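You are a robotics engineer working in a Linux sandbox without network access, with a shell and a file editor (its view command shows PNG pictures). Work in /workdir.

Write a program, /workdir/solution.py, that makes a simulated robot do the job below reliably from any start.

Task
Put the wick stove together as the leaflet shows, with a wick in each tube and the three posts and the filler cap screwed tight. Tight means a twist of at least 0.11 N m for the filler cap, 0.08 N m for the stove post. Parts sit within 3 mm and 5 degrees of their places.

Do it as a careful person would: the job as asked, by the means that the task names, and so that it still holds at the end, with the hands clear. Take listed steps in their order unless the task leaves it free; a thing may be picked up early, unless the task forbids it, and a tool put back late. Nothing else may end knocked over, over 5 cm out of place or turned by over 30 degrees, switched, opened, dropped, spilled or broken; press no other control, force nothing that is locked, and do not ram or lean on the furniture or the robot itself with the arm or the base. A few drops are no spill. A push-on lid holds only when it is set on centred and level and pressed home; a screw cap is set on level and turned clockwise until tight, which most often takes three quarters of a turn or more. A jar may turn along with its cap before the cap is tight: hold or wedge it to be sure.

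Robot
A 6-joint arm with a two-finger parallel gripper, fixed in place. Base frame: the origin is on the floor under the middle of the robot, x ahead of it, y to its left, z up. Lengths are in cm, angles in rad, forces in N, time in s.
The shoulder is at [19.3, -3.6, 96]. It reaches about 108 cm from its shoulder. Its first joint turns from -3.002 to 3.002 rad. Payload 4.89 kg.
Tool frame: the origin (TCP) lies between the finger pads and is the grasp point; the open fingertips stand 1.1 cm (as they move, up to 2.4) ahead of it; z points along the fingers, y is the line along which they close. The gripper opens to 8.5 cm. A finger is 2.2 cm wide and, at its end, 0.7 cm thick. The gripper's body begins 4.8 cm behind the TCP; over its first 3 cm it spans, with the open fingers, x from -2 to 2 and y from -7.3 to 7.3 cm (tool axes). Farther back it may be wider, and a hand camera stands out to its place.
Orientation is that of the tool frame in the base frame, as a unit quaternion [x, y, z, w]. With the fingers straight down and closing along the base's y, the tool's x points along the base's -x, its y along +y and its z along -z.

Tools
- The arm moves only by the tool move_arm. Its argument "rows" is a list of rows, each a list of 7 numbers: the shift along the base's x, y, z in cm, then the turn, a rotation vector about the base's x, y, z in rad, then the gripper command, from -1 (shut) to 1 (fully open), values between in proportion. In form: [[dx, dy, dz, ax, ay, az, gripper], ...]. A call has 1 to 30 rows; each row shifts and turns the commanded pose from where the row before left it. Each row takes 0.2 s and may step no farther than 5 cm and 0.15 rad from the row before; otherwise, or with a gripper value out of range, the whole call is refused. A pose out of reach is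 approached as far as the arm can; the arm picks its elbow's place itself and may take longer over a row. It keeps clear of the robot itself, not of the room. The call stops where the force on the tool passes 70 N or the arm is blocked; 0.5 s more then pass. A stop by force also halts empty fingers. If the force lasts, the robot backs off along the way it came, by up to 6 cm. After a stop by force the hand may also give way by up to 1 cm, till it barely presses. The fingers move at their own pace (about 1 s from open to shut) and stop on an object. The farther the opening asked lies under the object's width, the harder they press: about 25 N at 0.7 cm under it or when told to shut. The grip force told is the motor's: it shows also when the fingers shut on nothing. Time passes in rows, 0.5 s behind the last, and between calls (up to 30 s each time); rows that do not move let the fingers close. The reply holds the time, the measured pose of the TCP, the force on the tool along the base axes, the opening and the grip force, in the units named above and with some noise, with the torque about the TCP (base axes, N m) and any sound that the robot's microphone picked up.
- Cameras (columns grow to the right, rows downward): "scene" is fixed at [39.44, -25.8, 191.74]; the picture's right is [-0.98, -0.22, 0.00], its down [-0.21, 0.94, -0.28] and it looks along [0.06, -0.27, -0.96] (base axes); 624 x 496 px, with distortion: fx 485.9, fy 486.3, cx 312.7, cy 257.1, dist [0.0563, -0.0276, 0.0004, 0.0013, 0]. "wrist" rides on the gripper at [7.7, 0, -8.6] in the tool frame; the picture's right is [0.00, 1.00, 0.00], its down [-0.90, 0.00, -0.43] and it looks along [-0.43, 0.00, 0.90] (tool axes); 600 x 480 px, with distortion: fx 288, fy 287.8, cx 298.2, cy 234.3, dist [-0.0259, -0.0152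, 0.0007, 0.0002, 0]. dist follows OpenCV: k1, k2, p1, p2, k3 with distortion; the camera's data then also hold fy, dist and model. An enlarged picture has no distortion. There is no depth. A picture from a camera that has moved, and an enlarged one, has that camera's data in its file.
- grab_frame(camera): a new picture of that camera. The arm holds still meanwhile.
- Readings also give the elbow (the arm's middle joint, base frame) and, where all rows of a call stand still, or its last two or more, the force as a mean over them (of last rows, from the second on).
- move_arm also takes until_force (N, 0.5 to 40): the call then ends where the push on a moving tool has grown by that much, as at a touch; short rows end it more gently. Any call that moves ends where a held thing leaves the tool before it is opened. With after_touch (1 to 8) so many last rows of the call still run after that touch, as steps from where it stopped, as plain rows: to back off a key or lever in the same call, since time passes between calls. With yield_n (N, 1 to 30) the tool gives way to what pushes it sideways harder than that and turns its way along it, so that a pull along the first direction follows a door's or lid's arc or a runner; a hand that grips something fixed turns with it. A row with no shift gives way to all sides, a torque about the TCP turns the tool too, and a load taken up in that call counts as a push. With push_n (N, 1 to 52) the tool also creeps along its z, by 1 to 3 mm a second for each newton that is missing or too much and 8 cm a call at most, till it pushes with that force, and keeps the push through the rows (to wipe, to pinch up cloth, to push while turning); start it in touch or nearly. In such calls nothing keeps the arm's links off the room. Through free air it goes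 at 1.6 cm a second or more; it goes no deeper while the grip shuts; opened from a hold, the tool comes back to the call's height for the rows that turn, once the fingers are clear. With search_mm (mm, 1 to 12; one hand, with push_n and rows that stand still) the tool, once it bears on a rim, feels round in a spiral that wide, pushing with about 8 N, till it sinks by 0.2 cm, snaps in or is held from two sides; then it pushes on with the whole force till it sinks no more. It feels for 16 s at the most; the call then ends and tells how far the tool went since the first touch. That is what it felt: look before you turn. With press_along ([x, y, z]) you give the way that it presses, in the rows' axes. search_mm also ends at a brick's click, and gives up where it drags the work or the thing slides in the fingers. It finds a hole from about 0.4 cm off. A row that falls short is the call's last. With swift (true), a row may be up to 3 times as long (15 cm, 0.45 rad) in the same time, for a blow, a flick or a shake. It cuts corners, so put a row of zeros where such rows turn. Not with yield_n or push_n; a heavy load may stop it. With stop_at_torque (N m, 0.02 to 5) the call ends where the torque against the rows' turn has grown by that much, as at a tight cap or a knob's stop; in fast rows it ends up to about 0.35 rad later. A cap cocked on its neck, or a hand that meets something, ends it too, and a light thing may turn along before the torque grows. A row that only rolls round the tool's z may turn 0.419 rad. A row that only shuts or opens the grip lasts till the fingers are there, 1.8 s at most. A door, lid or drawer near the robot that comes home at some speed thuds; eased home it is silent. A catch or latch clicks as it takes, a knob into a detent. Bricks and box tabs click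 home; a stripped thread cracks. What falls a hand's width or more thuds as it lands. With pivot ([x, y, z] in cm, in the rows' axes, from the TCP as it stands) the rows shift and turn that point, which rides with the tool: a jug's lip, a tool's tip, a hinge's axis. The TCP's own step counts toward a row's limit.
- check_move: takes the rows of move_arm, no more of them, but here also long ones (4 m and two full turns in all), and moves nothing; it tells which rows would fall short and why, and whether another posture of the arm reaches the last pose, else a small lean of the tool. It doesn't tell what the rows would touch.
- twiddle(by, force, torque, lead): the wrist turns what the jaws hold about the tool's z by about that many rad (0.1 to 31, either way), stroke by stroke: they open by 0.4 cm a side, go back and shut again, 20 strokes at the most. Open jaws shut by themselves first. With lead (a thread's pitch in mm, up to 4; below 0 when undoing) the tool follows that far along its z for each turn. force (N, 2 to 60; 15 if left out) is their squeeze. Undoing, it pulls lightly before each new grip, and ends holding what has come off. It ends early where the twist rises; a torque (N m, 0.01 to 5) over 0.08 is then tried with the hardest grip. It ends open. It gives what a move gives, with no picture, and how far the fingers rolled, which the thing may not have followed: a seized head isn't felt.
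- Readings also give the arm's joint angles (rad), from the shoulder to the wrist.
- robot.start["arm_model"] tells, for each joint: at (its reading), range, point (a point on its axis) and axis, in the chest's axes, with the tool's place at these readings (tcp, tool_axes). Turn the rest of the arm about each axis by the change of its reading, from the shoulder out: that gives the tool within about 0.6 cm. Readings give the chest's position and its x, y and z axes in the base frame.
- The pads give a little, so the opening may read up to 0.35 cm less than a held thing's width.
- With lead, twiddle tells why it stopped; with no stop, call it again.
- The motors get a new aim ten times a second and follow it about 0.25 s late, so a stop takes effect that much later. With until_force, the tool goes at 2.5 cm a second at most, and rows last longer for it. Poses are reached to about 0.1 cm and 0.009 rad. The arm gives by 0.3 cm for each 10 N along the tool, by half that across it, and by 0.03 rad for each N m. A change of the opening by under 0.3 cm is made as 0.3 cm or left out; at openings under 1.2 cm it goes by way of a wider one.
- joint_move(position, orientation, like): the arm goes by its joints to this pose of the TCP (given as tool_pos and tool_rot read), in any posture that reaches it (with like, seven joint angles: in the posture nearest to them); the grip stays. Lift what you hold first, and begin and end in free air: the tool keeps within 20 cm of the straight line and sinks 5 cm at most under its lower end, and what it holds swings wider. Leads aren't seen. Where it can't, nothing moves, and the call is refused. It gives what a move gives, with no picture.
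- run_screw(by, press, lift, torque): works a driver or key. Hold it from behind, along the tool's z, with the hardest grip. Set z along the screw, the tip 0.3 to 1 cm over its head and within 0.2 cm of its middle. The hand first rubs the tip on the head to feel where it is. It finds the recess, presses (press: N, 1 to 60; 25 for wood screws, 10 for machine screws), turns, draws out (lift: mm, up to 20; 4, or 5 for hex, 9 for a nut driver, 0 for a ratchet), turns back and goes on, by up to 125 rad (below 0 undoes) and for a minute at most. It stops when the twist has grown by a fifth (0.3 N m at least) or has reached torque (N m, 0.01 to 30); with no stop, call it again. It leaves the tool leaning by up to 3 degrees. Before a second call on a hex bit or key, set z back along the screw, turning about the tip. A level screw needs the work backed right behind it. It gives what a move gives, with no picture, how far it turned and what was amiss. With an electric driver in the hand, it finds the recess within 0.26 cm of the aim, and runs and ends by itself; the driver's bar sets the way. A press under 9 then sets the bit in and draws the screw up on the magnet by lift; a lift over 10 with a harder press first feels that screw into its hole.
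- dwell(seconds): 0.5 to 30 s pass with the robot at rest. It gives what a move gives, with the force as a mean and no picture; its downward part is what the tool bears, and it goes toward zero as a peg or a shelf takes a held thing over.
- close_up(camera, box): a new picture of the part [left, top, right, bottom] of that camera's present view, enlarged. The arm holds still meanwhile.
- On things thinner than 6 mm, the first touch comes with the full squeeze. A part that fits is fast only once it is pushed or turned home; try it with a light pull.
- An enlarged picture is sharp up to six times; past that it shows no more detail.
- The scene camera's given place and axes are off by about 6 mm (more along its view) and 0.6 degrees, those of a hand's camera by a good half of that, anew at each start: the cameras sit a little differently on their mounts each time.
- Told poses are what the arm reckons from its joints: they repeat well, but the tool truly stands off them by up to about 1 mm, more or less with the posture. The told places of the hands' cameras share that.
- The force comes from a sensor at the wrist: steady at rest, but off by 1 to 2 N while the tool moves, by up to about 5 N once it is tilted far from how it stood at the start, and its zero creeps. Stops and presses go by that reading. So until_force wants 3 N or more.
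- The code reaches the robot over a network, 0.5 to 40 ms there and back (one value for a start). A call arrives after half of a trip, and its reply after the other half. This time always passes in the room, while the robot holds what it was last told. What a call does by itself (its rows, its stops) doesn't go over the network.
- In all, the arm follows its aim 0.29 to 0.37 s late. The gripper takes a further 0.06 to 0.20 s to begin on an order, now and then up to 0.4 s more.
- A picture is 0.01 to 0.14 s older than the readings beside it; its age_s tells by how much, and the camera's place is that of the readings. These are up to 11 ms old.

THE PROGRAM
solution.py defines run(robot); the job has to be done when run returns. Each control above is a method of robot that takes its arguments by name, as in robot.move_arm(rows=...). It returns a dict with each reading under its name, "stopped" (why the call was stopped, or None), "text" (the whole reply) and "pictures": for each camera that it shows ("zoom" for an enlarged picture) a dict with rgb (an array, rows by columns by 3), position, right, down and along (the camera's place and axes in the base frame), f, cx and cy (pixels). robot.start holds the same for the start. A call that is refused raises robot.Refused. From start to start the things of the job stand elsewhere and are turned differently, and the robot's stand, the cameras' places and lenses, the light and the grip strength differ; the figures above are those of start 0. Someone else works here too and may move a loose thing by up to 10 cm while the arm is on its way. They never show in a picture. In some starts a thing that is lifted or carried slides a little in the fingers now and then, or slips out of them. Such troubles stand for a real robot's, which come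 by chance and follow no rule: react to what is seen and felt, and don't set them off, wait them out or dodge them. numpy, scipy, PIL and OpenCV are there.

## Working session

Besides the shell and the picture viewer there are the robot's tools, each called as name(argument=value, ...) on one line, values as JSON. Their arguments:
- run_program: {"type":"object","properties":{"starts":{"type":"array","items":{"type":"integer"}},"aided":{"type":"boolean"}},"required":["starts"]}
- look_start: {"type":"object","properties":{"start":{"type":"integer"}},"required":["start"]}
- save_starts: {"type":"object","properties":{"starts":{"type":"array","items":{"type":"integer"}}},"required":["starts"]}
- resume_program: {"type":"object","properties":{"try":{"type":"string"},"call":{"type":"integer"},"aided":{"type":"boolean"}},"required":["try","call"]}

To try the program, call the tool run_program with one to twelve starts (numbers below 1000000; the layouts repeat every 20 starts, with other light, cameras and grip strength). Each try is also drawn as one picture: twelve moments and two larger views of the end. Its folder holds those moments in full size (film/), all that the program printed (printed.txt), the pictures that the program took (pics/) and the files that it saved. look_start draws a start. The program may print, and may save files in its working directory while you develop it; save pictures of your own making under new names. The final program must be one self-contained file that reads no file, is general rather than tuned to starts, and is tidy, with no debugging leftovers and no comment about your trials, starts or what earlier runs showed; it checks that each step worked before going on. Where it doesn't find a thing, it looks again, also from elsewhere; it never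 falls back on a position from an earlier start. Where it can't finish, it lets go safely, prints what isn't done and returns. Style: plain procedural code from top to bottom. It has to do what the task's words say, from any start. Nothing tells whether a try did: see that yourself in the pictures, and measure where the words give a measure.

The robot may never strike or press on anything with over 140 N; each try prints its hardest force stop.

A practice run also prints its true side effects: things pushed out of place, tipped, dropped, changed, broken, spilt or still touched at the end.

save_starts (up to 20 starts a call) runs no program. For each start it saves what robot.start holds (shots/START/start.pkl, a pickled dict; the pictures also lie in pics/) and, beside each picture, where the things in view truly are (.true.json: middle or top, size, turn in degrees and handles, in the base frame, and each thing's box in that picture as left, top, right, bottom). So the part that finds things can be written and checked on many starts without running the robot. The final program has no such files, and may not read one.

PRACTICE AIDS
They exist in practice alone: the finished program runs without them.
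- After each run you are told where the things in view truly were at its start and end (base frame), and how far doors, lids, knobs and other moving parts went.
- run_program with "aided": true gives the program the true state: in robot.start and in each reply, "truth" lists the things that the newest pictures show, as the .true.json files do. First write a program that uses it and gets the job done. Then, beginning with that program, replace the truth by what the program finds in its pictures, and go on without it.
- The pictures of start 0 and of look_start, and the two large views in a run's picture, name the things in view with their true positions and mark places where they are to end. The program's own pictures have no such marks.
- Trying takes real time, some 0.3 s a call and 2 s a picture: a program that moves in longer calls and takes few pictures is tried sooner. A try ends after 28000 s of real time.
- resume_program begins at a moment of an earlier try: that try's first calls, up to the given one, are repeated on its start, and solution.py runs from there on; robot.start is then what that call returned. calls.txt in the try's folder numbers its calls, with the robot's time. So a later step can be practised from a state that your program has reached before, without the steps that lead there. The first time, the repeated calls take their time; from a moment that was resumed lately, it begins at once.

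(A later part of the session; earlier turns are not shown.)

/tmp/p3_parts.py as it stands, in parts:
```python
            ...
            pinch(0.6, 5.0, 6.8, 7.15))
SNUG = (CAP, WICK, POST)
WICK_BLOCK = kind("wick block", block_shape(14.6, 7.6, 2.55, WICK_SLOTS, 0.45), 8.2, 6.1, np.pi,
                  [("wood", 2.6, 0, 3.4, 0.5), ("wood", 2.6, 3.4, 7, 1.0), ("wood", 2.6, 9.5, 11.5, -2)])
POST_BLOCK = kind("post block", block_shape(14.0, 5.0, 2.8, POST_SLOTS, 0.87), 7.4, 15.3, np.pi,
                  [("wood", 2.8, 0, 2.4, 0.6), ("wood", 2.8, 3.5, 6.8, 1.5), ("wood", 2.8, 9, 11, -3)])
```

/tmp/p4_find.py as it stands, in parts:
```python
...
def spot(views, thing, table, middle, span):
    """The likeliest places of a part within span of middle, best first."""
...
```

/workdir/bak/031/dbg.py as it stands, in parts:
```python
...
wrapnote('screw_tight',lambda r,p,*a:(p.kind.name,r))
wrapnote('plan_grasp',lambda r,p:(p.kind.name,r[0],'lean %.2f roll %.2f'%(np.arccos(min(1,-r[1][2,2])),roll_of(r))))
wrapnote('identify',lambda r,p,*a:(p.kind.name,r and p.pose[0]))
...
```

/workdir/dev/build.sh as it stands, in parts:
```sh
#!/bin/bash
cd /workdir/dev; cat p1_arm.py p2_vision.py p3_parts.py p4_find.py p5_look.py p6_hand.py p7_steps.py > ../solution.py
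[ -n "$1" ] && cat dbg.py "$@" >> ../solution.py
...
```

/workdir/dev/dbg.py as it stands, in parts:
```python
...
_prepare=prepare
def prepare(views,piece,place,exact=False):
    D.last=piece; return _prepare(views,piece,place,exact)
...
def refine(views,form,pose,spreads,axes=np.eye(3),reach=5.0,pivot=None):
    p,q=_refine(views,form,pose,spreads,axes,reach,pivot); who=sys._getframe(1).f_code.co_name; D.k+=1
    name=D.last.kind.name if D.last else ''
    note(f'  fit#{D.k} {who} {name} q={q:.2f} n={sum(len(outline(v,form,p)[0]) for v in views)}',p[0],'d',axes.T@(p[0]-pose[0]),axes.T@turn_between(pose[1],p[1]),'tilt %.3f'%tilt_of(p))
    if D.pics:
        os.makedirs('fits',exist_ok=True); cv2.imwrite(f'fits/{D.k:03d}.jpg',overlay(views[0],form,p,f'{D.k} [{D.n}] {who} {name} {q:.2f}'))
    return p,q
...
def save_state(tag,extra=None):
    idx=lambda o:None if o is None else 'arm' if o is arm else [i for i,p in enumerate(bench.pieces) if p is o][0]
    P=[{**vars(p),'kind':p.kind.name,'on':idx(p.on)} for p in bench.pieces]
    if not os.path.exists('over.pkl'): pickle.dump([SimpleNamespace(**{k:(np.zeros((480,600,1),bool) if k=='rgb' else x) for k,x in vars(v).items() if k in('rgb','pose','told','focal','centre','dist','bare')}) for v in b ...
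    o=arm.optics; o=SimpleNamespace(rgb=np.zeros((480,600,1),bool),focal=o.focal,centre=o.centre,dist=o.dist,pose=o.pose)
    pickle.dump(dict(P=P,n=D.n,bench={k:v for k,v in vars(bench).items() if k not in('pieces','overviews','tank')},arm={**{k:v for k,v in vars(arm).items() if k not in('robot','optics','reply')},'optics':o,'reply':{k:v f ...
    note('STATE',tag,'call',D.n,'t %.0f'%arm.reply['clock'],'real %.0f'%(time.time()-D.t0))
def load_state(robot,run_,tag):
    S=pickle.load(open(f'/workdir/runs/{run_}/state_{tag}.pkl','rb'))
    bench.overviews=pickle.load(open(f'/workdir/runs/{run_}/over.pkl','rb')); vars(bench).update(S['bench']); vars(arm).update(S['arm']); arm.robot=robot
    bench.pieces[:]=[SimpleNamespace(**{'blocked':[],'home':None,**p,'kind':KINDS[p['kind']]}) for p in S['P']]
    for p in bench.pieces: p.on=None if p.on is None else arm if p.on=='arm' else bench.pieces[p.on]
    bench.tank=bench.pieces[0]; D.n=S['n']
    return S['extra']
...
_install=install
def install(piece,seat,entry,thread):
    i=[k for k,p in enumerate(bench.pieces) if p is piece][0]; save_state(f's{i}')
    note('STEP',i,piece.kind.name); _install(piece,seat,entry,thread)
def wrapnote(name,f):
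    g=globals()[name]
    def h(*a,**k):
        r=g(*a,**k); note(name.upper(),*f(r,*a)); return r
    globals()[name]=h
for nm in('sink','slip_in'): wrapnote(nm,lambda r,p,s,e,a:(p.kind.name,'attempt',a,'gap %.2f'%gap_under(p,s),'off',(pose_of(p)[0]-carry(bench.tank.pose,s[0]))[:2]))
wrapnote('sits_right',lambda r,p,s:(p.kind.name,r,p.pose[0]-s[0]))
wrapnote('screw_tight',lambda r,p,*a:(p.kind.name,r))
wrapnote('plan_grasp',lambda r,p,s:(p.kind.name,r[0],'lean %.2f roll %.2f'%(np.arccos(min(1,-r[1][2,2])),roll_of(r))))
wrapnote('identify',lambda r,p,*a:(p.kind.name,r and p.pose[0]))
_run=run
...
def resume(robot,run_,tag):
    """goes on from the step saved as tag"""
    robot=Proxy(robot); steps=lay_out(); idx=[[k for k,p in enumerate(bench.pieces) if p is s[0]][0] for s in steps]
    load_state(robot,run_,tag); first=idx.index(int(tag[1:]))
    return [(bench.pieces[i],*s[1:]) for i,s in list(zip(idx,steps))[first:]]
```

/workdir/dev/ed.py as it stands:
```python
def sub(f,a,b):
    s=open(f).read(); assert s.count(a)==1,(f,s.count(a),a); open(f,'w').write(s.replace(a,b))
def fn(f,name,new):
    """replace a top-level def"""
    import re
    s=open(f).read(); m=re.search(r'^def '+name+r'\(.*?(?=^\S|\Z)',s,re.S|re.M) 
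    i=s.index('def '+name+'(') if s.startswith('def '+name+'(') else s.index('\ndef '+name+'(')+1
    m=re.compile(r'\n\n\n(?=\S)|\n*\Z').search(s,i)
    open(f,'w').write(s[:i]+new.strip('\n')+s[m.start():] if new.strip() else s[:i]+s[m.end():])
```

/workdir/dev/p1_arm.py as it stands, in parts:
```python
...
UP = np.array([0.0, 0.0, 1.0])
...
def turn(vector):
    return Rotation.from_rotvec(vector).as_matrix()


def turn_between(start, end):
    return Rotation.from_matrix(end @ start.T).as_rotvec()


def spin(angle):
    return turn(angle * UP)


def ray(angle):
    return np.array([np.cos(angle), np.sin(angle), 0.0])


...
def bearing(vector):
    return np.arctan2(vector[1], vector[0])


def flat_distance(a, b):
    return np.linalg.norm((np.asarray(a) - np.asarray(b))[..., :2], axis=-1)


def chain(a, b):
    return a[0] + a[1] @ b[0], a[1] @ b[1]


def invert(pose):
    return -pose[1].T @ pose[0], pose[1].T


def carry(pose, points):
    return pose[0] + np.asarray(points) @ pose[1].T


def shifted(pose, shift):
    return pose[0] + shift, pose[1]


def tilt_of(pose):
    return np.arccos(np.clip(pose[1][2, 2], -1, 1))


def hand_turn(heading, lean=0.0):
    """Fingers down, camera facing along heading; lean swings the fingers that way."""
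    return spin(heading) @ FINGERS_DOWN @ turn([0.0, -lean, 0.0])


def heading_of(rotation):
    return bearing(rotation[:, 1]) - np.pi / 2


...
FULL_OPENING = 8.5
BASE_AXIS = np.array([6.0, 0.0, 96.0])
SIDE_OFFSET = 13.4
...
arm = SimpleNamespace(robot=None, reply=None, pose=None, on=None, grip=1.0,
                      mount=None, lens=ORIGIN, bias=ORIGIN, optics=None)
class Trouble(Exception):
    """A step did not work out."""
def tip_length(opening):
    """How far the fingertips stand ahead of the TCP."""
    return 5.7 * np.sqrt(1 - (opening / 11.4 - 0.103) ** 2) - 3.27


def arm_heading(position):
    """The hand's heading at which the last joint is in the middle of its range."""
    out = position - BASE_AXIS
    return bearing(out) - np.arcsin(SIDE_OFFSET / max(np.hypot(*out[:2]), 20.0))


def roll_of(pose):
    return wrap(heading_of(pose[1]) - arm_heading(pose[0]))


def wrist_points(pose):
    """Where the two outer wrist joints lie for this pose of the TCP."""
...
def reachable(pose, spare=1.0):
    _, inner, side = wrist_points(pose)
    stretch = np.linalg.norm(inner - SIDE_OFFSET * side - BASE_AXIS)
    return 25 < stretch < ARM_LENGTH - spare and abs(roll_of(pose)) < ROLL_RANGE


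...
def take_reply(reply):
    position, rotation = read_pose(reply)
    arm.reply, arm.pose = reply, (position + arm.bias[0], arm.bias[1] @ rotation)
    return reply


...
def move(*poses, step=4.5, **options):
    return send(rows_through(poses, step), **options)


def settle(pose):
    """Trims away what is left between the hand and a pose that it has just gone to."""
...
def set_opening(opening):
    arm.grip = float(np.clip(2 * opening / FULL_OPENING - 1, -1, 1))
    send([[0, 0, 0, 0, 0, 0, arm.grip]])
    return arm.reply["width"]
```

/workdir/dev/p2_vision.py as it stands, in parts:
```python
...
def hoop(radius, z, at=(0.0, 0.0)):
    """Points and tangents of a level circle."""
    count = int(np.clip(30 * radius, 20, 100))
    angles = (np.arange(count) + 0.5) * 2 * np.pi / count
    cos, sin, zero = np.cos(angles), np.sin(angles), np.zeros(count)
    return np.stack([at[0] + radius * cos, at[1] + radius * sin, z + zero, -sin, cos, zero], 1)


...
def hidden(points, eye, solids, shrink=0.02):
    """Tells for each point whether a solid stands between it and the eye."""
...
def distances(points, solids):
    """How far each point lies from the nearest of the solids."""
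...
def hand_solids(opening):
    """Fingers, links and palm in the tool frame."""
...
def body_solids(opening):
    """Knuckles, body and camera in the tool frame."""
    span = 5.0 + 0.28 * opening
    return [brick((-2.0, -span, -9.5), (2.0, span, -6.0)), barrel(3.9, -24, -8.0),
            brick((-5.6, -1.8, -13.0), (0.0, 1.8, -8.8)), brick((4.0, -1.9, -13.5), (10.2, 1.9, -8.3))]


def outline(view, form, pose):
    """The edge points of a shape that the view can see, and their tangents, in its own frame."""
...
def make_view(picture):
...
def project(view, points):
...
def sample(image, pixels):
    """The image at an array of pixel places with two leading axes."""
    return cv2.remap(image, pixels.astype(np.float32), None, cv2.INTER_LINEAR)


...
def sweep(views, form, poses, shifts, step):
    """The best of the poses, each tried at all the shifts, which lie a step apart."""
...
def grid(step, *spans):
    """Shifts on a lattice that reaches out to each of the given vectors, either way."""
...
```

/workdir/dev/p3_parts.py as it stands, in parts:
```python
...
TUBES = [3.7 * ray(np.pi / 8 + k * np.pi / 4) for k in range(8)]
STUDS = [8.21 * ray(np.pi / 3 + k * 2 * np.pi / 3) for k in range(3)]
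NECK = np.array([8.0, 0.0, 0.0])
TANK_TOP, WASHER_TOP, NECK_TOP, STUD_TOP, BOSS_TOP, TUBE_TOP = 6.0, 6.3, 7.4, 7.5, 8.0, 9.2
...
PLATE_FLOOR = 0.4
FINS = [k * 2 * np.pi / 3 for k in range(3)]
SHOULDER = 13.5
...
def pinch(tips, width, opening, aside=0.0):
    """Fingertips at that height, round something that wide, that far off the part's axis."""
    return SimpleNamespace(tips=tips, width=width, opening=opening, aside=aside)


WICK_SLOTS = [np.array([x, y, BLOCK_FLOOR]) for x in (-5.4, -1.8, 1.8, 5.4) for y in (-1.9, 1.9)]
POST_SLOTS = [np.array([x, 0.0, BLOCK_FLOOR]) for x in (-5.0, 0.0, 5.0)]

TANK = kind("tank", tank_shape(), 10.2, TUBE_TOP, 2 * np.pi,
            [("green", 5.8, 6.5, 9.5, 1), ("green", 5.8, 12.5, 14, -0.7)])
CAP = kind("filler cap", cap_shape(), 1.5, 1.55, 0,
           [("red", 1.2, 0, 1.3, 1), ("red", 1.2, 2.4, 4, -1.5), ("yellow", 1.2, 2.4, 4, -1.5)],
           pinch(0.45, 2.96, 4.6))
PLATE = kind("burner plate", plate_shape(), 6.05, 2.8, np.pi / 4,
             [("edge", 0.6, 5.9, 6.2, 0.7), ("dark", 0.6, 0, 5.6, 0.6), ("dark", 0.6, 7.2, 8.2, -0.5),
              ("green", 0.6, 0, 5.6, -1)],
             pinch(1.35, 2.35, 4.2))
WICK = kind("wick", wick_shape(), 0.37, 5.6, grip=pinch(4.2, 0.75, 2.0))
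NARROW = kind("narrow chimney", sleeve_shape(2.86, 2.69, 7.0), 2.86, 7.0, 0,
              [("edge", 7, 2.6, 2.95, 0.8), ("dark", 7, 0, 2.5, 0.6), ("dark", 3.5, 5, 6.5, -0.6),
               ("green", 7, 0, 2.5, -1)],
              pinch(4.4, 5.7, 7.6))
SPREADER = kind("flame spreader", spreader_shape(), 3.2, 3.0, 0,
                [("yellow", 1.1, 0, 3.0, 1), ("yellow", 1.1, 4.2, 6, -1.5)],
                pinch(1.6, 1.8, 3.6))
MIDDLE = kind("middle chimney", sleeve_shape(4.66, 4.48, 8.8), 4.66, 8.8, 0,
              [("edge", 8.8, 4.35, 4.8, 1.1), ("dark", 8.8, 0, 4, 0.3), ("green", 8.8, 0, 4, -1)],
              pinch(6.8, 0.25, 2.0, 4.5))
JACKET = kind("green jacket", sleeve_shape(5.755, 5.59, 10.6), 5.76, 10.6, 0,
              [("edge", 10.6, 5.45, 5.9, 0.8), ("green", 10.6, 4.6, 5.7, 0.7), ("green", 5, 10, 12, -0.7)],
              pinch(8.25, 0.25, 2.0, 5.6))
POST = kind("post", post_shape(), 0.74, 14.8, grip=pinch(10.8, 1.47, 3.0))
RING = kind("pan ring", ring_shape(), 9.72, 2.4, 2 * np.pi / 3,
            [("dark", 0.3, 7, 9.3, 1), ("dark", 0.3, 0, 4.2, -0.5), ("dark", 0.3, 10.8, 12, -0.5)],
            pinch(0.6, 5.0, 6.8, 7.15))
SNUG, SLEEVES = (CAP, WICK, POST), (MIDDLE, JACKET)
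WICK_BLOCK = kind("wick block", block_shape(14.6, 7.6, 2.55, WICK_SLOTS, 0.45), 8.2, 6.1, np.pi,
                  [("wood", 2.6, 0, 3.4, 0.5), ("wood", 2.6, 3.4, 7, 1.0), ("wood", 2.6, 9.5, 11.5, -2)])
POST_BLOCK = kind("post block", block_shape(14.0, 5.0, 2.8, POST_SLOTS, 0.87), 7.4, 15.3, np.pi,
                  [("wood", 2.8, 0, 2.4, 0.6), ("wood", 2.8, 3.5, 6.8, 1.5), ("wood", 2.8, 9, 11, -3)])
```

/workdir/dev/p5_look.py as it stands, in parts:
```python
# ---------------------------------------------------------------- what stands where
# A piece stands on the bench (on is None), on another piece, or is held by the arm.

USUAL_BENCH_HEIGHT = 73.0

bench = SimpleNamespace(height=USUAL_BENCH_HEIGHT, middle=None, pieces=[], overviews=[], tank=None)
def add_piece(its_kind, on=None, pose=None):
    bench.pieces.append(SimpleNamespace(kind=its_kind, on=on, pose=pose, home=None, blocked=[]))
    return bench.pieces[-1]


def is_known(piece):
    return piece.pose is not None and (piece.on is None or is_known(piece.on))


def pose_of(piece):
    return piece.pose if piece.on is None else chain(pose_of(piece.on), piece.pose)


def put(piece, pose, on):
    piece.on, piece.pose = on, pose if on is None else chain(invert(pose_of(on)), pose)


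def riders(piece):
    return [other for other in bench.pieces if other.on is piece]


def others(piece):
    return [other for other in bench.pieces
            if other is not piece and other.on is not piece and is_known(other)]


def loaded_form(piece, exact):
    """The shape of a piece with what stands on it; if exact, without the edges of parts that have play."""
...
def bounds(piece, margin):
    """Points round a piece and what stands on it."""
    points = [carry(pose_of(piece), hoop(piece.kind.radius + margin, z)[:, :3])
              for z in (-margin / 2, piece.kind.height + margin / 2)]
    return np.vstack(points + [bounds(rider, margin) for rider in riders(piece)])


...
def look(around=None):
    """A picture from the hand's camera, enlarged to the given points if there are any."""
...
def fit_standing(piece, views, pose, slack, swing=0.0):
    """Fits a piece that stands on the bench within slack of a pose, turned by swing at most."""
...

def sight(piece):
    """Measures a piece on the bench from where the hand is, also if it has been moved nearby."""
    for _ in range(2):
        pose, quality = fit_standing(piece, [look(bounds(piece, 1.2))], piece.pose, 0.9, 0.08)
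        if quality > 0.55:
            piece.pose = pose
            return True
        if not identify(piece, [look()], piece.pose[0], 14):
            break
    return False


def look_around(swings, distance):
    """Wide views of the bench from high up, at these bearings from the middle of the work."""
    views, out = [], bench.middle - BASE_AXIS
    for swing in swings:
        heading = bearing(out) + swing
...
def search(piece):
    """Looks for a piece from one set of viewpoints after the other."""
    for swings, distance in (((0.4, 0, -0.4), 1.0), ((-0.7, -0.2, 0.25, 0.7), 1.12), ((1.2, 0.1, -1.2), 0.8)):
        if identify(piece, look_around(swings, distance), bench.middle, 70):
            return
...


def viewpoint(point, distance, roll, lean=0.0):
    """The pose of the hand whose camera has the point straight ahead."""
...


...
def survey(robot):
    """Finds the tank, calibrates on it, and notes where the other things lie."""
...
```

```bash
cd /workdir/dev; mkdir -p ../bak/036; cp p*.py dbg.py ../bak/036/
cat > p6_hand.py <<'E'
# ---------------------------------------------------------------- getting about

HOVER = 7.0


def within_reach(pose, height):
    """The pose at that height, drawn in toward the robot as far as its reach asks."""
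    place = np.array([*pose[0][:2], height])
    inward = -ray(bearing(place - BASE_AXIS))
    for pull in range(40):
        if reachable((place + pull * inward, pose[1])):
            return place + pull * inward, pose[1]
    return place, pose[1]


def travel(goal):
    """Goes up, over whatever stands on the way, and down to the goal."""
    height = bench.height + 30
    for piece in riders(arm):
        path = np.linspace(pose_of(piece)[0], chain(goal, piece.pose)[0], 20)
        tops = [bounds(other, 0)[:, 2].max() for other in others(piece)
                if flat_distance(path, pose_of(other)[0]).min() < other.kind.radius + piece.kind.radius + 8]
        corners = carry(invert(arm.pose), bounds(piece, 0))
        hang = -min((corners @ end[1][2]).min() for end in (arm.pose, goal))
        height = max(tops + [bench.height + 11]) + 3.5 + hang
    rise, fall = ([within_reach(end, z) for z in np.arange(height, end[0][2] + 0.5, -4.0)]
                  for end in (arm.pose, goal))
    for leg in (rise[::-1], fall[:1], fall[1:] + [goal]):
        if leg and move(*leg):
            raise Trouble("the arm met something on its way")
    if np.linalg.norm(arm.pose[0] - goal[0]) > 1.0:
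        move(goal)


def hand_points(hand, opening):
    """Points on the fingers, palm, camera and wrist, and the room that each takes up."""
    half, tip = opening / 2, tip_length(opening)
    corners = [(1.1, half + 0.7, tip), (1.1, half + 1.3, tip - 0.7), (1.1, half + 1.3, tip - 2.2),
               (1.6, half + 2.2, tip - 3.8), (2, half + 3.4, -4.8), (2, half + 3.4, -7.8), (3, 3, -5.5), (4, 4, -11)]
    points = [(a * x, b * y, z) for x, y, z in corners for a in (-1, 0, 1) for b in (-1, 1)]
    points += [(x, y, z) for x in (-5.6, 6.5, 10.2) for y in (-2, 0, 2) for z in (-8.3, -13)]
    outer, inner, side = wrist_points(hand)
    housings = [outer, inner, inner - 0.5 * SIDE_OFFSET * side, inner - SIDE_OFFSET * side]
    return np.vstack([carry(hand, points), housings]), np.r_[np.zeros(len(points)), [7.0] * len(housings)]


def crowding(hands, opening, piece, room):
    """For each pose of the hand: a cost for having less than that room, and for being over things."""
    points = np.array([hand_points(hand, opening)[0] for hand in hands])
    gaps = points[..., 2] - bench.height + room
    for other in others(piece):
        gaps = np.minimum(gaps, distances(carry(invert(pose_of(other)), points), other.kind.form.solids))
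    gaps = (gaps - hand_points(hands[0], opening)[1]).min(1)
    rims = np.vstack([carry(pose_of(other), other.kind.form.edges[::4, :3]) for other in others(piece)])
    rims = rims[flat_distance(rims, hands[0][0]) < 28]
    local = np.array([carry(invert(hand), rims) for hand in hands])
    gaps = np.minimum(gaps, distances(local, hand_solids(opening) + body_solids(opening)).min(1, initial=room))
    bare = np.max([sample(view.bare, project(view, points)) for view in bench.overviews], axis=0)
    return 9 * np.clip(1 - gaps / room, 0, 1) ** 2 + 8 * (1 - bare).mean(1)


def clear_lift(piece):
    """How far above its seat a piece is clear of all that is on the tank."""
    return bounds(bench.tank, 0)[:, 2].max() - seat_of(piece)[0][2] + 2.0


def reachable_turns(piece, hold, spare):
    """The like positions of its seat at which the hand can set a piece down, with that hold on it."""
    turns, lift = [], clear_lift(piece) * UP
    for angle in np.arange(0, 2 * np.pi - 0.01, piece.kind.period or np.pi / 12):
        seat = (piece.seat[0], spin(angle) @ piece.seat[1])
        hand = chain(chain(bench.tank.pose, seat), invert(hold))
        if reachable(hand, spare) and reachable(shifted(hand, lift), spare):
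            turns.append((seat, hand))
    return turns


# ---------------------------------------------------------------- picking up


def grasps_on(piece):
    """The ways to take a piece, as poses of the hand, each with its lean."""
    its_kind, grip = piece.kind, piece.kind.grip
    height = grip.tips + 0.8 * (its_kind in SLEEVES and piece.on is bench.tank)
    depth = min(its_kind.height - height, 2.7)
    if its_kind is RING:
        ways = [(fin - side * np.pi / 2, side) for fin in FINS for side in (-1, 1)]
    else:
        ways = [(k * np.pi / 12, side) for k in range(24) for side in ((-1, 1) if grip.aside else (0,))]
    for heading, side in ways:
        for lean in np.arange(0, 0.85, 0.1):
            rotation = hand_turn(heading, lean)
            tips = side * grip.aside * rotation[:, 1] + (height + 1.1 * np.sin(lean)) * UP
            tips, rotation = chain(pose_of(piece), (tips + depth / 2 * np.tan(lean) * ray(heading), rotation))
            tips[2] = max(tips[2], bench.height + 0.12 + 1.1 * abs(rotation[2, 0]))
            slant = np.arccos(min(-rotation[2, 2], 1))
            if abs(rotation[2, 1]) < 0.15 and slant < 0.9:
                yield (tips - tip_length(grip.width) * rotation[:, 2], rotation), max(lean, slant)


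def plan_grasp(piece):
    """Of the grasps that reach both the piece and its seat, the one with most room and least lean."""
    hands, costs = [], []
    for hand, lean in grasps_on(piece):
        if reachable(hand) and reachable(shifted(hand, HOVER * UP)):
            blocked = sum(flat_distance(hand[0], other[0]) < 2.5
                          and np.linalg.norm(turn_between(hand[1], other[1])) < 0.4 for other in piece.blocked)
            hands.append(hand)
            costs.append(4 * lean + 0.3 * abs(roll_of(hand) - 0.2) ** 2 + 4 * blocked)
    if hands:
        for index in np.argsort(costs + crowding(hands, piece.kind.grip.opening, piece, 1.5)):
            if reachable_turns(piece, chain(invert(hands[index]), pose_of(piece)), 1.5):
                return hands[index]
    raise Trouble(f"the {piece.kind.name} is out of reach")


def pad_point(piece):
    """The middle of the patch by which the piece is held."""
    return carry(arm.pose, (tip_length(piece.kind.grip.width) - 0.7) * UP)


def holds(piece):
    """Tells whether the fingers stand as far apart as the piece is wide."""
    width = arm.reply["width"]
    return width > 0.08 and abs(width - piece.kind.grip.width) < 0.45


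def check_hold(piece, fresh=False):
    """Measures how the piece sits in the fingers, and tells how far it has slid along its axis.

    Just after the grip its depth in them is known; later it is likeliest to slide along them.
    """
    view, axes, pivot = look(bounds(piece, 1.2)), arm.pose[1], pad_point(piece)
    pose, spreads = pose_of(piece), (0.1, 0.03, 0.015) if fresh else (0.025, 0.02, 0.06)
    form, spreads = prepare([view], piece, pose[0]), (*spreads, 0.01, 0.02, 0.02)
    found, quality = refine([view], form, pose, spreads, axes, 6.0, pivot)
    angles = np.arange(-0.4, 0.41, 0.02)[:, None]
    for swings, across in (([np.eye(3)], 0.05), (turn(angles * axes[:, 1]), 0.6), (turn(angles * UP / 2), 0.6)):
        if quality < 0.7 and holds(piece):
            poses = [(pivot + swing @ (pose[0] - pivot), swing @ pose[1]) for swing in swings]
            shifts = grid(0.1, across * axes[:, 0], 0.1 * axes[:, 1], 1.1 * UP) - 0.7 * UP
            slid = refine([view], form, sweep([view], form, poses, shifts, 0.1), spreads, axes, 6.0, pivot)
            if slid[1] > quality + 0.1:
                found, quality = slid
    if quality < 0.5 or not holds(piece):
        raise Trouble(f"the {piece.kind.name} has slipped in the fingers")
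    put(piece, found, arm)
    return carry(invert(found), pivot)[2] - carry(invert(pose), pivot)[2]


def way_off(piece):
    """The direction in which the open fingers come clear of a piece."""
    return pose_of(piece)[1][:, 2] if piece.kind in SLEEVES else UP


def back_off(piece):
    set_opening(piece.kind.grip.opening)
    move(shifted(arm.pose, 4 * way_off(piece)), shifted(arm.pose, 4 * way_off(piece) + (HOVER - 4) * UP), step=2.0)


def reach_round(piece):
    """Brings the open fingers round the piece, wherever it stands by then."""
    stand = piece.on or piece
    for _ in range(6):
        if not is_known(stand):
            search(stand)
        grasp, before = plan_grasp(piece), pose_of(piece)
        arm.grip = 2 * piece.kind.grip.opening / FULL_OPENING - 1
        travel(shifted(grasp, 4 * way_off(piece) + (HOVER - 4) * UP))
        if not sight(stand) or flat_distance(before[0], pose_of(piece)[0]) > 2.0:
            continue
        grasp = chain(pose_of(piece), chain(invert(before), grasp))
        move(shifted(grasp, 4 * way_off(piece)))
        if not move(grasp, step=0.5, until_force=6):
            return settle(grasp)
        piece.blocked.append(grasp)
        back_off(piece)
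    raise Trouble(f"the fingers cannot get round the {piece.kind.name}")


def lift_out(piece):
    """Lifts what the fingers have shut on; sets it down again if it is stuck or slides in them."""
    start, stand, pose = arm.pose, piece.on, pose_of(piece)
    if stand is not bench.tank:
        piece.home = (stand, piece.pose)
    put(piece, pose, arm)
    piece.pose[0][1] = np.sign(piece.pose[0][1]) * piece.kind.grip.aside
    stuck = move(shifted(start, 4 * UP), step=0.5, until_force=8) and arm.pose[0][2] < start[0][2] + 1.5
    if not stuck and check_hold(piece, fresh=True) < 0.4:
        return True
    move(start, step=0.25, until_force=4)
    put(piece, pose, stand)
    return False


def pick_up(piece):
    for _ in range(4):
        reach_round(piece)
        set_opening(0)
        if holds(piece) and lift_out(piece):
            return
        back_off(piece)
    raise Trouble(f"the {piece.kind.name} could not be picked up")


def put_back(piece):
    """Sets a held piece down where it came from."""
    stand, pose = piece.home
    hand = chain(chain(pose_of(stand), pose) if stand else pose, invert(piece.pose))
    travel(shifted(hand, HOVER * UP))
    move(shifted(hand, 3.5 * UP))
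    move(shifted(hand, -0.3 * UP), step=0.2, until_force=4)
    piece.on, piece.pose = piece.home
    back_off(piece)


def recover(piece):
    """Looks for a piece that has fallen: in its slot, at its seat, and on the bench round about."""
    last, piece.fell, arm.grip = pose_of(piece)[0], True, 1.0
    for piece.on, piece.pose in (piece.home, (bench.tank, piece.seat)):
        if piece.on and is_known(piece) and flat_distance(pose_of(piece)[0], last) < 4:
            top = carry(pose_of(piece), piece.kind.height * UP)
            travel(within_reach(viewpoint(top, 22, 0.2), top[2] + 12))
            view = look(bounds(piece, 1.2))
            pose, quality = refine([view], prepare([view], piece, top), pose_of(piece), (0.1, 0.1, 0.2) + (0.03,) * 3)
            if quality > 0.6:
                return put(piece, pose, piece.on)
    piece.on = piece.pose = None
    for roll in (0.2, 1.6, -1.3):
        travel(within_reach(viewpoint(np.array([*last[:2], bench.height]), 40, roll), bench.height + 32))
        if identify(piece, [look()], last, 25):
            return
    search(piece)


# ---------------------------------------------------------------- setting down


def seat_of(piece):
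    return chain(bench.tank.pose, piece.seat)


def hand_for(piece, lift=0.0):
    """The pose of the hand that has the piece that far above its seat."""
    return shifted(chain(seat_of(piece), invert(piece.pose)), lift * UP)


def gap_under(piece):
    return (pose_of(piece)[0] - seat_of(piece)[0])[2]


def choose_turn(piece):
    """Turns the seat to the one of its like positions that suits the hand and its camera best."""
    turns = reachable_turns(piece, piece.pose, 0.8)
    if not turns:
        raise Trouble(f"the seat of the {piece.kind.name} is out of reach")
    seats, hands = zip(*turns)
    foot, solids = carry(piece.seat, hoop(piece.kind.radius, 2.0)[:, :3]), loaded_form(bench.tank, True).solids
    costs = [0.3 * abs(roll_of(hand) - 0.2) ** 2
             + 5 * hidden(foot, carry(invert(bench.tank.pose), carry(hand, arm.mount[0])), solids).mean()
             for hand in hands]
    piece.seat = seats[np.argmin(costs + crowding(hands, piece.kind.grip.width + 0.8, piece, 0.6))]


def track_tank(around=None):
    """Measures the tank by what is fast on it; tells whether it stands about where it stood."""
    tank = bench.tank
    view = look(bounds(tank, 0) if around is None else around)
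    for exact in (True, False):
        form = prepare([view], tank, tank.pose[0], exact)
        pose, quality = refine([view], form, tank.pose, (0.1, 0.1, 0.02, 0, 0, 0.005), reach=7.0)
        if quality > 0.48 and len(outline(view, form, pose)[0]) > 40:
            if exact or flat_distance(pose[0], tank.pose[0]) > 0.2:
                tank.pose = pose
            return True
    return False


def measure_tank():
    """Looks at the whole tank from above, past whatever the hand holds, and finds it anew if need be."""
    tank = bench.tank
    for roll in (0.2, 1.5, -1.2):
        if not is_known(tank):
            search(tank)
        rotation = hand_turn(arm_heading(tank.pose[0]) + roll)
        travel(within_reach((tank.pose[0] - 5.5 * rotation[:, 0], rotation), bench.height + 39))
        if sight(tank):
            return
    raise Trouble("the tank could not be measured")


def line_up(piece, lift):
    """Brings the piece to hang that far above its seat; fails if the tank is not where it was."""
    for _ in range(3):
        move(hand_for(piece, lift), step=1.5)
        check_hold(piece)
        around = carry(seat_of(piece), hoop(piece.kind.radius + 4, 1)[:, :3])
        if not track_tank(around if piece.kind is WICK else None):
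            return False
        if np.linalg.norm(hand_for(piece, lift)[0] - arm.pose[0]) < 0.2:
            break
    return True


def bring(piece):
    """Carries the piece over its seat, clear of the stove."""
    for attempt in range(4):
        if attempt or not is_known(bench.tank):
            measure_tank()
        choose_turn(piece)
        travel(hand_for(piece, clear_lift(piece)))
        if line_up(piece, clear_lift(piece)):
            return
    raise Trouble("the tank could not be measured")


def sink(piece, attempt):
    """Lowers the piece straight down till it bears; later attempts aim a little to one side."""
    aside, entry = 0.15 * (attempt > 1) * ray(attempt * 2 * np.pi / 3), piece.kind.entry
    move(shifted(hand_for(piece, entry + 0.3), aside), step=0.5)
    for _ in range(2):
        move(shifted(hand_for(piece, -0.3), aside), step=0.1 if entry < 2 else 0.15, until_force=4)
        if gap_under(piece) < 0.2:
            break


def slip_in(piece, attempt):
    """Sets a sleeve inside a rim: dips one edge in, draws that against the rim, and levels it."""
    middle, rotation = seat_of(piece)
    side = ray(bearing(arm.pose[0] - middle) + (0, 0.8, -0.8, 0.4, -0.4)[attempt])
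    back, beyond = (0.3, 0.45) if piece.kind is JACKET else (0.12, 0.3)

    def hand(tilt, out, edge):
        place = middle + out * side + (edge + tilt * piece.kind.radius) * UP
        return chain((place, turn(tilt * np.cross(UP, side)) @ rotation), invert(piece.pose))

    move(hand(0.08, -back, piece.kind.entry + 0.4), step=0.5)
    move(hand(0.08, -back, 0.2), step=0.1, until_force=4)
    move(hand(0.08, beyond, 0.2), step=0.1, until_force=5)
    move(*[hand(tilt, beyond, 0.2) for tilt in np.linspace(0.07, 0, 8)], until_force=4)
    move(hand(0, beyond / 2, -0.3), step=0.1, until_force=4)
    if gap_under(piece) < 0.2:
        move(hand(0, 0, 0.1), step=0.1)


def lower(piece):
    """Lowers the piece into its seat, or onto the start of its thread."""
    entry = piece.kind.entry
    for attempt in range(5):
        if not line_up(piece, entry + 0.7):
            raise Trouble("the tank has moved")
        (slip_in if piece.kind in SLEEVES else sink)(piece, attempt)
        if gap_under(piece) < (entry - 0.3 if piece.kind.thread else 0.22) and track_tank():
            return
        move(shifted(arm.pose, (entry + 0.7 - gap_under(piece)) * UP), step=0.3)
    raise Trouble(f"the {piece.kind.name} does not go into its place")


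def let_go(piece):
    """Opens the fingers just enough; one that is inside a sleeve has little room."""
    put(piece, pose_of(piece), bench.tank)
    if piece.kind in SLEEVES:
        set_opening(0.75)
        move(shifted(arm.pose, 0.12 * ray(bearing(arm.pose[0] - pose_of(piece)[0]))))
    else:
        set_opening(piece.kind.grip.width + 0.8)


def sits_right(piece):
    """Withdraws from a piece that has been let go, and tells whether it is in its seat."""
    tank, seat, snug, left = bench.tank, piece.seat, piece.kind in SNUG, piece.pose
    move(shifted(arm.pose, 4 * UP), step=1.0)
    above = shifted(arm.pose, 4 * UP)
    for rise in (0.0, 5.0):
        piece.pose = seat
        move(shifted(above, rise * UP))
        if not track_tank():
            measure_tank()
            travel(shifted(above, rise * UP))
        view, fits = look(bounds(piece, 1.0)), []
        form = prepare([view], piece, pose_of(piece)[0])
        for start in (seat, (seat[0] + (left[0] - seat[0]) * UP, seat[1]) if snug else left):
            pose, spreads = chain(tank.pose, start), (0.1, 0.1, 0.1, 0.02, 0.02, 0.01)
            if snug:
                pose = refine([view], form, pose, (0, 0, 0.2, 0, 0, 0))[0]
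                spreads = (0.02, 0.02, 0, 0.01, 0.01, 0)
            fits.append(refine([view], form, pose, spreads))
        pose, quality = max(fits, key=lambda fit: fit[1])
        put(piece, pose, tank)
        if quality > 0.55 and np.linalg.norm(piece.pose[0] - seat[0]) < 0.3 and tilt_of(pose) < 0.035:
            if snug:
                piece.pose = seat
            return True
    return False


# ---------------------------------------------------------------- screwing


def twist(piece, way, torque):
    """Stands the hand upright round a piece on its thread, turns it till it stops, and tells how far."""
    thread, rolled = piece.kind.thread, 0.0
    piece.pose = shifted(piece.seat, gap_under(piece) * UP)
    height = thread.tips + tip_length(piece.kind.grip.width)
    upright = (pose_of(piece)[0] + height * UP, hand_turn(heading_of(arm.pose[1])))
    if move(upright, step=0.3, until_force=6):
        raise Trouble(f"the fingers cannot get round the {piece.kind.name}")
    settle(upright)
    for _ in range(4):
        reply = take_reply(arm.robot.twiddle(by=20.0 * way, force=20, torque=torque, lead=thread.lead * way))
        rolled += abs(reply["fingers rolled"])
        arm.grip = 2 * reply["width"] / FULL_OPENING - 1
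        if reply["stopped"]:
            break
    return rolled


def screw_tight(piece):
    """Tells whether the twist was reached, and not before the thread had taken."""
    rolled = twist(piece, 1, piece.kind.thread.torque)
    return "torque asked for" in (arm.reply["stopped"] or "") and rolled > np.pi


def unscrew(piece):
    """Takes a piece off its thread again, and puts it back where it came from."""
    reach_round(piece)
    twist(piece, -1, 0.3)
    set_opening(0)
    drop = piece.kind.thread.tips + tip_length(piece.kind.grip.width)
    put(piece, (arm.pose[0] - drop * UP, pose_of(piece)[1]), bench.tank)
    if not holds(piece) or not lift_out(piece):
        back_off(piece)
        raise Trouble(f"the {piece.kind.name} does not come off its thread")
    put_back(piece)


E
cat > p7_steps.py <<'E'
# ---------------------------------------------------------------- the job


def lay_out():
    """Makes the pieces, and gives those to be fitted in the leaflet's order."""
    bench.tank = add_piece(TANK)
    cap, spreader, jacket, ring, plate, middle, narrow, wick_block, post_block = (
        add_piece(k) for k in (CAP, SPREADER, JACKET, RING, PLATE, MIDDLE, NARROW, WICK_BLOCK, POST_BLOCK))
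    wicks = [add_piece(WICK, wick_block, (slot, np.eye(3))) for slot in WICK_SLOTS]
    posts = [add_piece(POST, post_block, (slot, np.eye(3))) for slot in POST_SLOTS]
    floor = (BOSS_TOP + PLATE_FLOOR) * UP
    steps = [(cap, NECK + WASHER_TOP * UP),
             (plate, BOSS_TOP * UP),
             *[(wick, tube + TANK_TOP * UP) for wick, tube in zip(wicks, TUBES)],
             (narrow, floor),
             (spreader, floor + (NARROW.height - SPREADER.entry) * UP),
             (middle, floor),
             (jacket, floor),
             *[(post, stud + WASHER_TOP * UP) for post, stud in zip(posts, STUDS)],
             (ring, (WASHER_TOP + SHOULDER) * UP)]
    for piece, place in steps:
        piece.seat = (place, spin(bearing(TUBES[0])) if piece is plate else np.eye(3))
    return [piece for piece, _ in steps]


def wake(robot):
    arm.robot, arm.optics = robot, make_view(robot.start["pictures"]["wrist"])
    take_reply(robot.start)
    arm.mount = chain(invert(arm.pose), arm.optics.told)


def install(piece):
    """Fetches a piece and fits it, over again if it doesn't end up right."""
    for attempt in range(5):
        try:
            if piece.on is arm and holds(piece):
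                put_back(piece)
            elif piece.on is arm:
                recover(piece)
                if piece.on is bench.tank and not piece.kind.thread and sits_right(piece):
                    return
            if attempt:
                measure_tank()
            if piece.on is bench.tank and piece.kind.thread:
                unscrew(piece)
            pick_up(piece)
            bring(piece)
            lower(piece)
            let_go(piece)
            tight = not piece.kind.thread or screw_tight(piece)
            if sits_right(piece) and tight:
                return
            raise Trouble(f"the {piece.kind.name} does not sit right")
        except Trouble as trouble:
            reason = trouble
    raise reason


def withdraw():
    """Sets down what the hand still holds, and lifts it clear of the work."""
    for piece in riders(arm):
        if holds(piece):
            put_back(piece)
    move(shifted(arm.pose, 4 * UP), within_reach(arm.pose, max(bench.height + 42, arm.pose[0][2] + 4)))


def run(robot):
    left = lay_out()
    wake(robot)
    try:
        survey(robot)
        while left:
            install(left[0])
            left.pop(0)
    except (Trouble, robot.Refused) as trouble:
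        print(f"Stopped: {trouble}. Not fitted: {', '.join(piece.kind.name for piece in left)}.")
    try:
        withdraw()
    except (Trouble, robot.Refused) as trouble:
        print(f"The hand is not clear: {trouble}.")
E
cat > /tmp/ed4.py <<'E'
import sys; sys.path.insert(0,'/workdir/dev')
from ed import *
fn('p3_parts.py','kind','''
def kind(name, form, radius, height, period=0.0, marks=(), grip=None, entry=0.0, thread=None):
    """Period: the turn after which the part looks the same (0 for a round one).

    Marks: what tells it from afar, as (colour or "edge", height, inner radius, outer radius, weight).
    Entry: how far above its seat it first meets the stove.
    """
    return SimpleNamespace(name=name, form=form, radius=radius, height=height, period=period,
                           marks=marks, grip=grip, entry=entry, thread=thread)
''')
sub('p3_parts.py','''

WICK_SLOTS =''','''

def screw(lead, torque, tips):
    """A thread of that lead in mm, to be turned to that torque in N m with the fingertips at that height."""
    return SimpleNamespace(lead=lead, torque=torque, tips=tips)


WICK_SLOTS =''')
for a,b in (('pinch(0.45, 2.96, 4.6))','pinch(0.45, 2.96, 4.6), entry=1.1, thread=screw(3.0, 0.18, 0.45))'),
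 ('pinch(1.35, 2.35, 4.2))','pinch(1.35, 2.35, 4.2), entry=1.2)'),('pinch(4.2, 0.75, 2.0))','pinch(4.2, 0.75, 2.0), entry=3.2)'),
 ('pinch(4.4, 5.7, 7.6))','pinch(4.4, 5.7, 7.6), entry=0.75)'),('pinch(1.6, 1.8, 3.6))','pinch(1.6, 1.8, 3.6), entry=0.8)'),
 ('2.0, 4.5))','2.0, 4.5), entry=0.5)'),('2.0, 5.6))','2.0, 5.6), entry=0.5)'),
 ('0.74, 14.8, grip=pinch(10.8, 1.47, 3.0))','0.74, 14.8,\n            grip=pinch(10.8, 1.47, 3.0), entry=1.2, thread=screw(1.0, 0.125, 12.2))'),
 ('6.8, 7.15))','6.8, 7.15), entry=1.3)'),
 ('SNUG, SLEEVES = (CAP, WICK, POST), (MIDDLE, JACKET)\n','')): sub('p3_parts.py',a,b)
s=open('p3_parts.py').read().rstrip('\n')+'''

SNUG = (CAP, WICK, POST)
SLEEVES = (MIDDLE, JACKET)
TOPPLING = (WICK, POST, NARROW, MIDDLE, JACKET)


'''; open('p3_parts.py','w').write(s)
sub('p5_look.py','''or is held by the arm.
''','''or is held by the arm.
# Home: what it was taken from, and its pose there. Seat: the pose that it is to have on the tank.
# Blocked: grasps at which the hand met something.
''')
sub('p5_look.py','''    bench.pieces.append(SimpleNamespace(kind=its_kind, on=on, pose=pose, home=None, blocked=[]))''',
'''    bench.pieces.append(SimpleNamespace(kind=its_kind, on=on, pose=pose,
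                                        home=None, seat=None, blocked=[], fell=False))''')
fn('p5_look.py','identify','''
def fit_lying(piece, views, middle, heading, slack, swing):
    """Fits a piece that lies on its side, its middle within slack of a place and its top toward heading."""
    form, step, half = prepare(views, piece, middle), np.clip(slack / 12, 0.1, 0.35), piece.kind.height / 2
    headings = heading + np.linspace(-swing, swing, 2 * int(swing * half / (1.5 * step)) + 3)
    middle = np.array([*middle[:2], bench.height + piece.kind.radius])
    poses = [(middle - half * ray(angle), spin(angle) @ turn([0, np.pi / 2, 0]))
             for angle in (np.r_[headings, headings + np.pi] if piece.kind is POST else headings)]
    pose = sweep(views, form, poses, grid(step, slack * ray(0), slack * ray(np.pi / 2)), step)
    return refine(views, form, pose, (0.3, 0.3, 0, 0, 0, 0.05))


def standing_places(piece, views, middle, span):
    """Where a piece may stand within span of middle, as (merit, pose)."""
    for place, score in spot(views, piece.kind, bench.height, middle, span):
        taken = any(other.on is None and flat_distance(other.pose[0], place) < 0.6 * other.kind.radius
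                    and other.kind is not RING for other in others(piece))
        showing = [view for view in views if shows(view, place)]
        if score > 0.3 and showing and not taken:
            pose, quality = fit_standing(piece, showing, (place, np.eye(3)), 2.0, np.pi)
            yield score + quality, pose


def lying_places(piece, views, middle, span):
    """Where a piece may lie on its side within span of middle, as (merit, pose)."""
    for view in views:
        clear = view.free.copy()
        for other in others(piece):
            rim = project(view, carry(pose_of(other), other.kind.form.edges[:, :3]))
            cv2.fillConvexPoly(clear, cv2.convexHull(rim.astype(np.int32)), 0)
        view.slopes = [slope * cv2.erode(clear, np.ones((5, 5)))[..., None] for slope in view.slopes]
    for place in grid(9, span * ray(0), span * ray(np.pi / 2)) + (*middle[:2], bench.height):
        showing = [view for view in views if shows(view, place)]
        if showing and flat_distance(place, middle) < span + 4:
            view = min(showing, key=lambda view: flat_distance(view.pose[0], place))
            pose, quality = fit_lying(piece, [view], place, bearing(BASE_AXIS - place), 4.6, np.pi / 2)
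            if len(outline(view, piece.kind.form, pose)[0]) > 45:
                yield 3 * quality - 1, pose


def identify(piece, views, middle, span):
    """Looks for a piece in wide views within span of middle, and notes where it is."""
    piece.on = piece.pose = None
    places = list(standing_places(piece, views, middle, span))
    if piece.fell and piece.kind in TOPPLING and all(merit < 1.4 for merit, _ in places):
        places += lying_places(piece, views, middle, min(span, 45))
    if any(merit > 0.9 for merit, _ in places):
        piece.pose = max(places, key=lambda place: place[0])[1]
    return piece.pose is not None
''')
fn('p5_look.py','sight','''
def sight(piece):
    """Measures a piece on the bench from where the hand is, also if it has been moved nearby."""
    for _ in range(2):
        views, middle = [look(bounds(piece, 1.2))], carry(piece.pose, piece.kind.height / 2 * UP)
        if tilt_of(piece.pose) > 1:
            pose, quality = fit_lying(piece, views, middle, bearing(piece.pose[1][:, 2]), 1.8, 0.1)
        else:
            pose, quality = fit_standing(piece, views, piece.pose, 0.9, 0.08)
        if quality > 0.55:
            piece.pose = pose
            return True
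        if not identify(piece, [look()], middle, 14):
            break
    return False
''')
sub('p5_look.py','''def prepare(views''','''def shows(view, place):
    return sample(view.free, project(view, place[None, None]))[0, 0] > 0.5


def prepare(views''')
# harness
sub('dbg.py','''def install(piece,seat,entry,thread):''','def install(piece):')
sub('dbg.py','_install(piece,seat,entry,thread)','_install(piece)')
sub('dbg.py',"""lambda r,p,s,e,a:(p.kind.name,'attempt',a,'gap %.2f'%gap_under(p,s),'off',(pose_of(p)[0]-carry(bench.tank.pose,s[0]))[:2]))""","""lambda r,p,a:(p.kind.name,'attempt',a,'gap %.2f'%gap_under(p),'off',(pose_of(p)[0]-seat_of(p)[0])[:2]))""")
sub('dbg.py',"lambda r,p,s:(p.kind.name,r,p.pose[0]-s[0])","lambda r,p:(p.kind.name,r,p.pose[0]-p.seat[0])")
sub('dbg.py',"wrapnote('plan_grasp',lambda r,p,s:","wrapnote('plan_grasp',lambda r,p:")
sub('dbg.py',"(p.kind.name,r and p.pose[0]))","(p.kind.name,r and (p.pose[0],round(tilt_of(p.pose),1))))")
sub('dbg.py',"'on':idx(p.on)}","'on':idx(p.on),'home':None}")
sub('dbg.py',"'home':None,**p,","'home':None,'fell':False,**p,")
sub('dbg.py',"""if p is s[0]][0] for s in steps]""","""if p is s][0] for s in steps]""")
sub('dbg.py',"""    return [(bench.pieces[i],*s[1:]) for i,s in list(zip(idx,steps))[first:]]""","""    for i,s in zip(idx,steps): bench.pieces[i].seat=s.seat
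    return [bench.pieces[i] for i in idx[first:]]""")
E
python3 /tmp/ed4.py; cat > e14.py <<'E'
def run(robot):
    steps=resume(robot,'036_start18','s18'); p=steps[0]
    install(p); unscrew(p); print('unscrewed',p.on.kind.name)
    # knock it over: let it go above the bench, tilted
    pick_up(p); R=turn([.5,.2,0]); goal=chain((np.array([38,-92,bench.height+1.5]),R),invert(p.pose)); travel(goal); set_opening(6); move(shifted(arm.pose,12*UP)); set_opening(0)
    install(p)
E
./build.sh e14.py; grep -n "STATE" ../runs/036_start18/log.txt; sed -n 432,436p ../runs/036_start18/calls.txt
```

```text
1538 ../solution.py
1:[369] STATE s6 call 369 t 508 real 368
22:[400] STATE s3 call 400 t 544 real 413
45:[434] STATE s18 call 434 t 585 real 459
432 585.1 s move_arm
433 585.1 s close_up
434 585.3 s close_up
435 586.9 s move_arm
436 589.6 s move_arm
```

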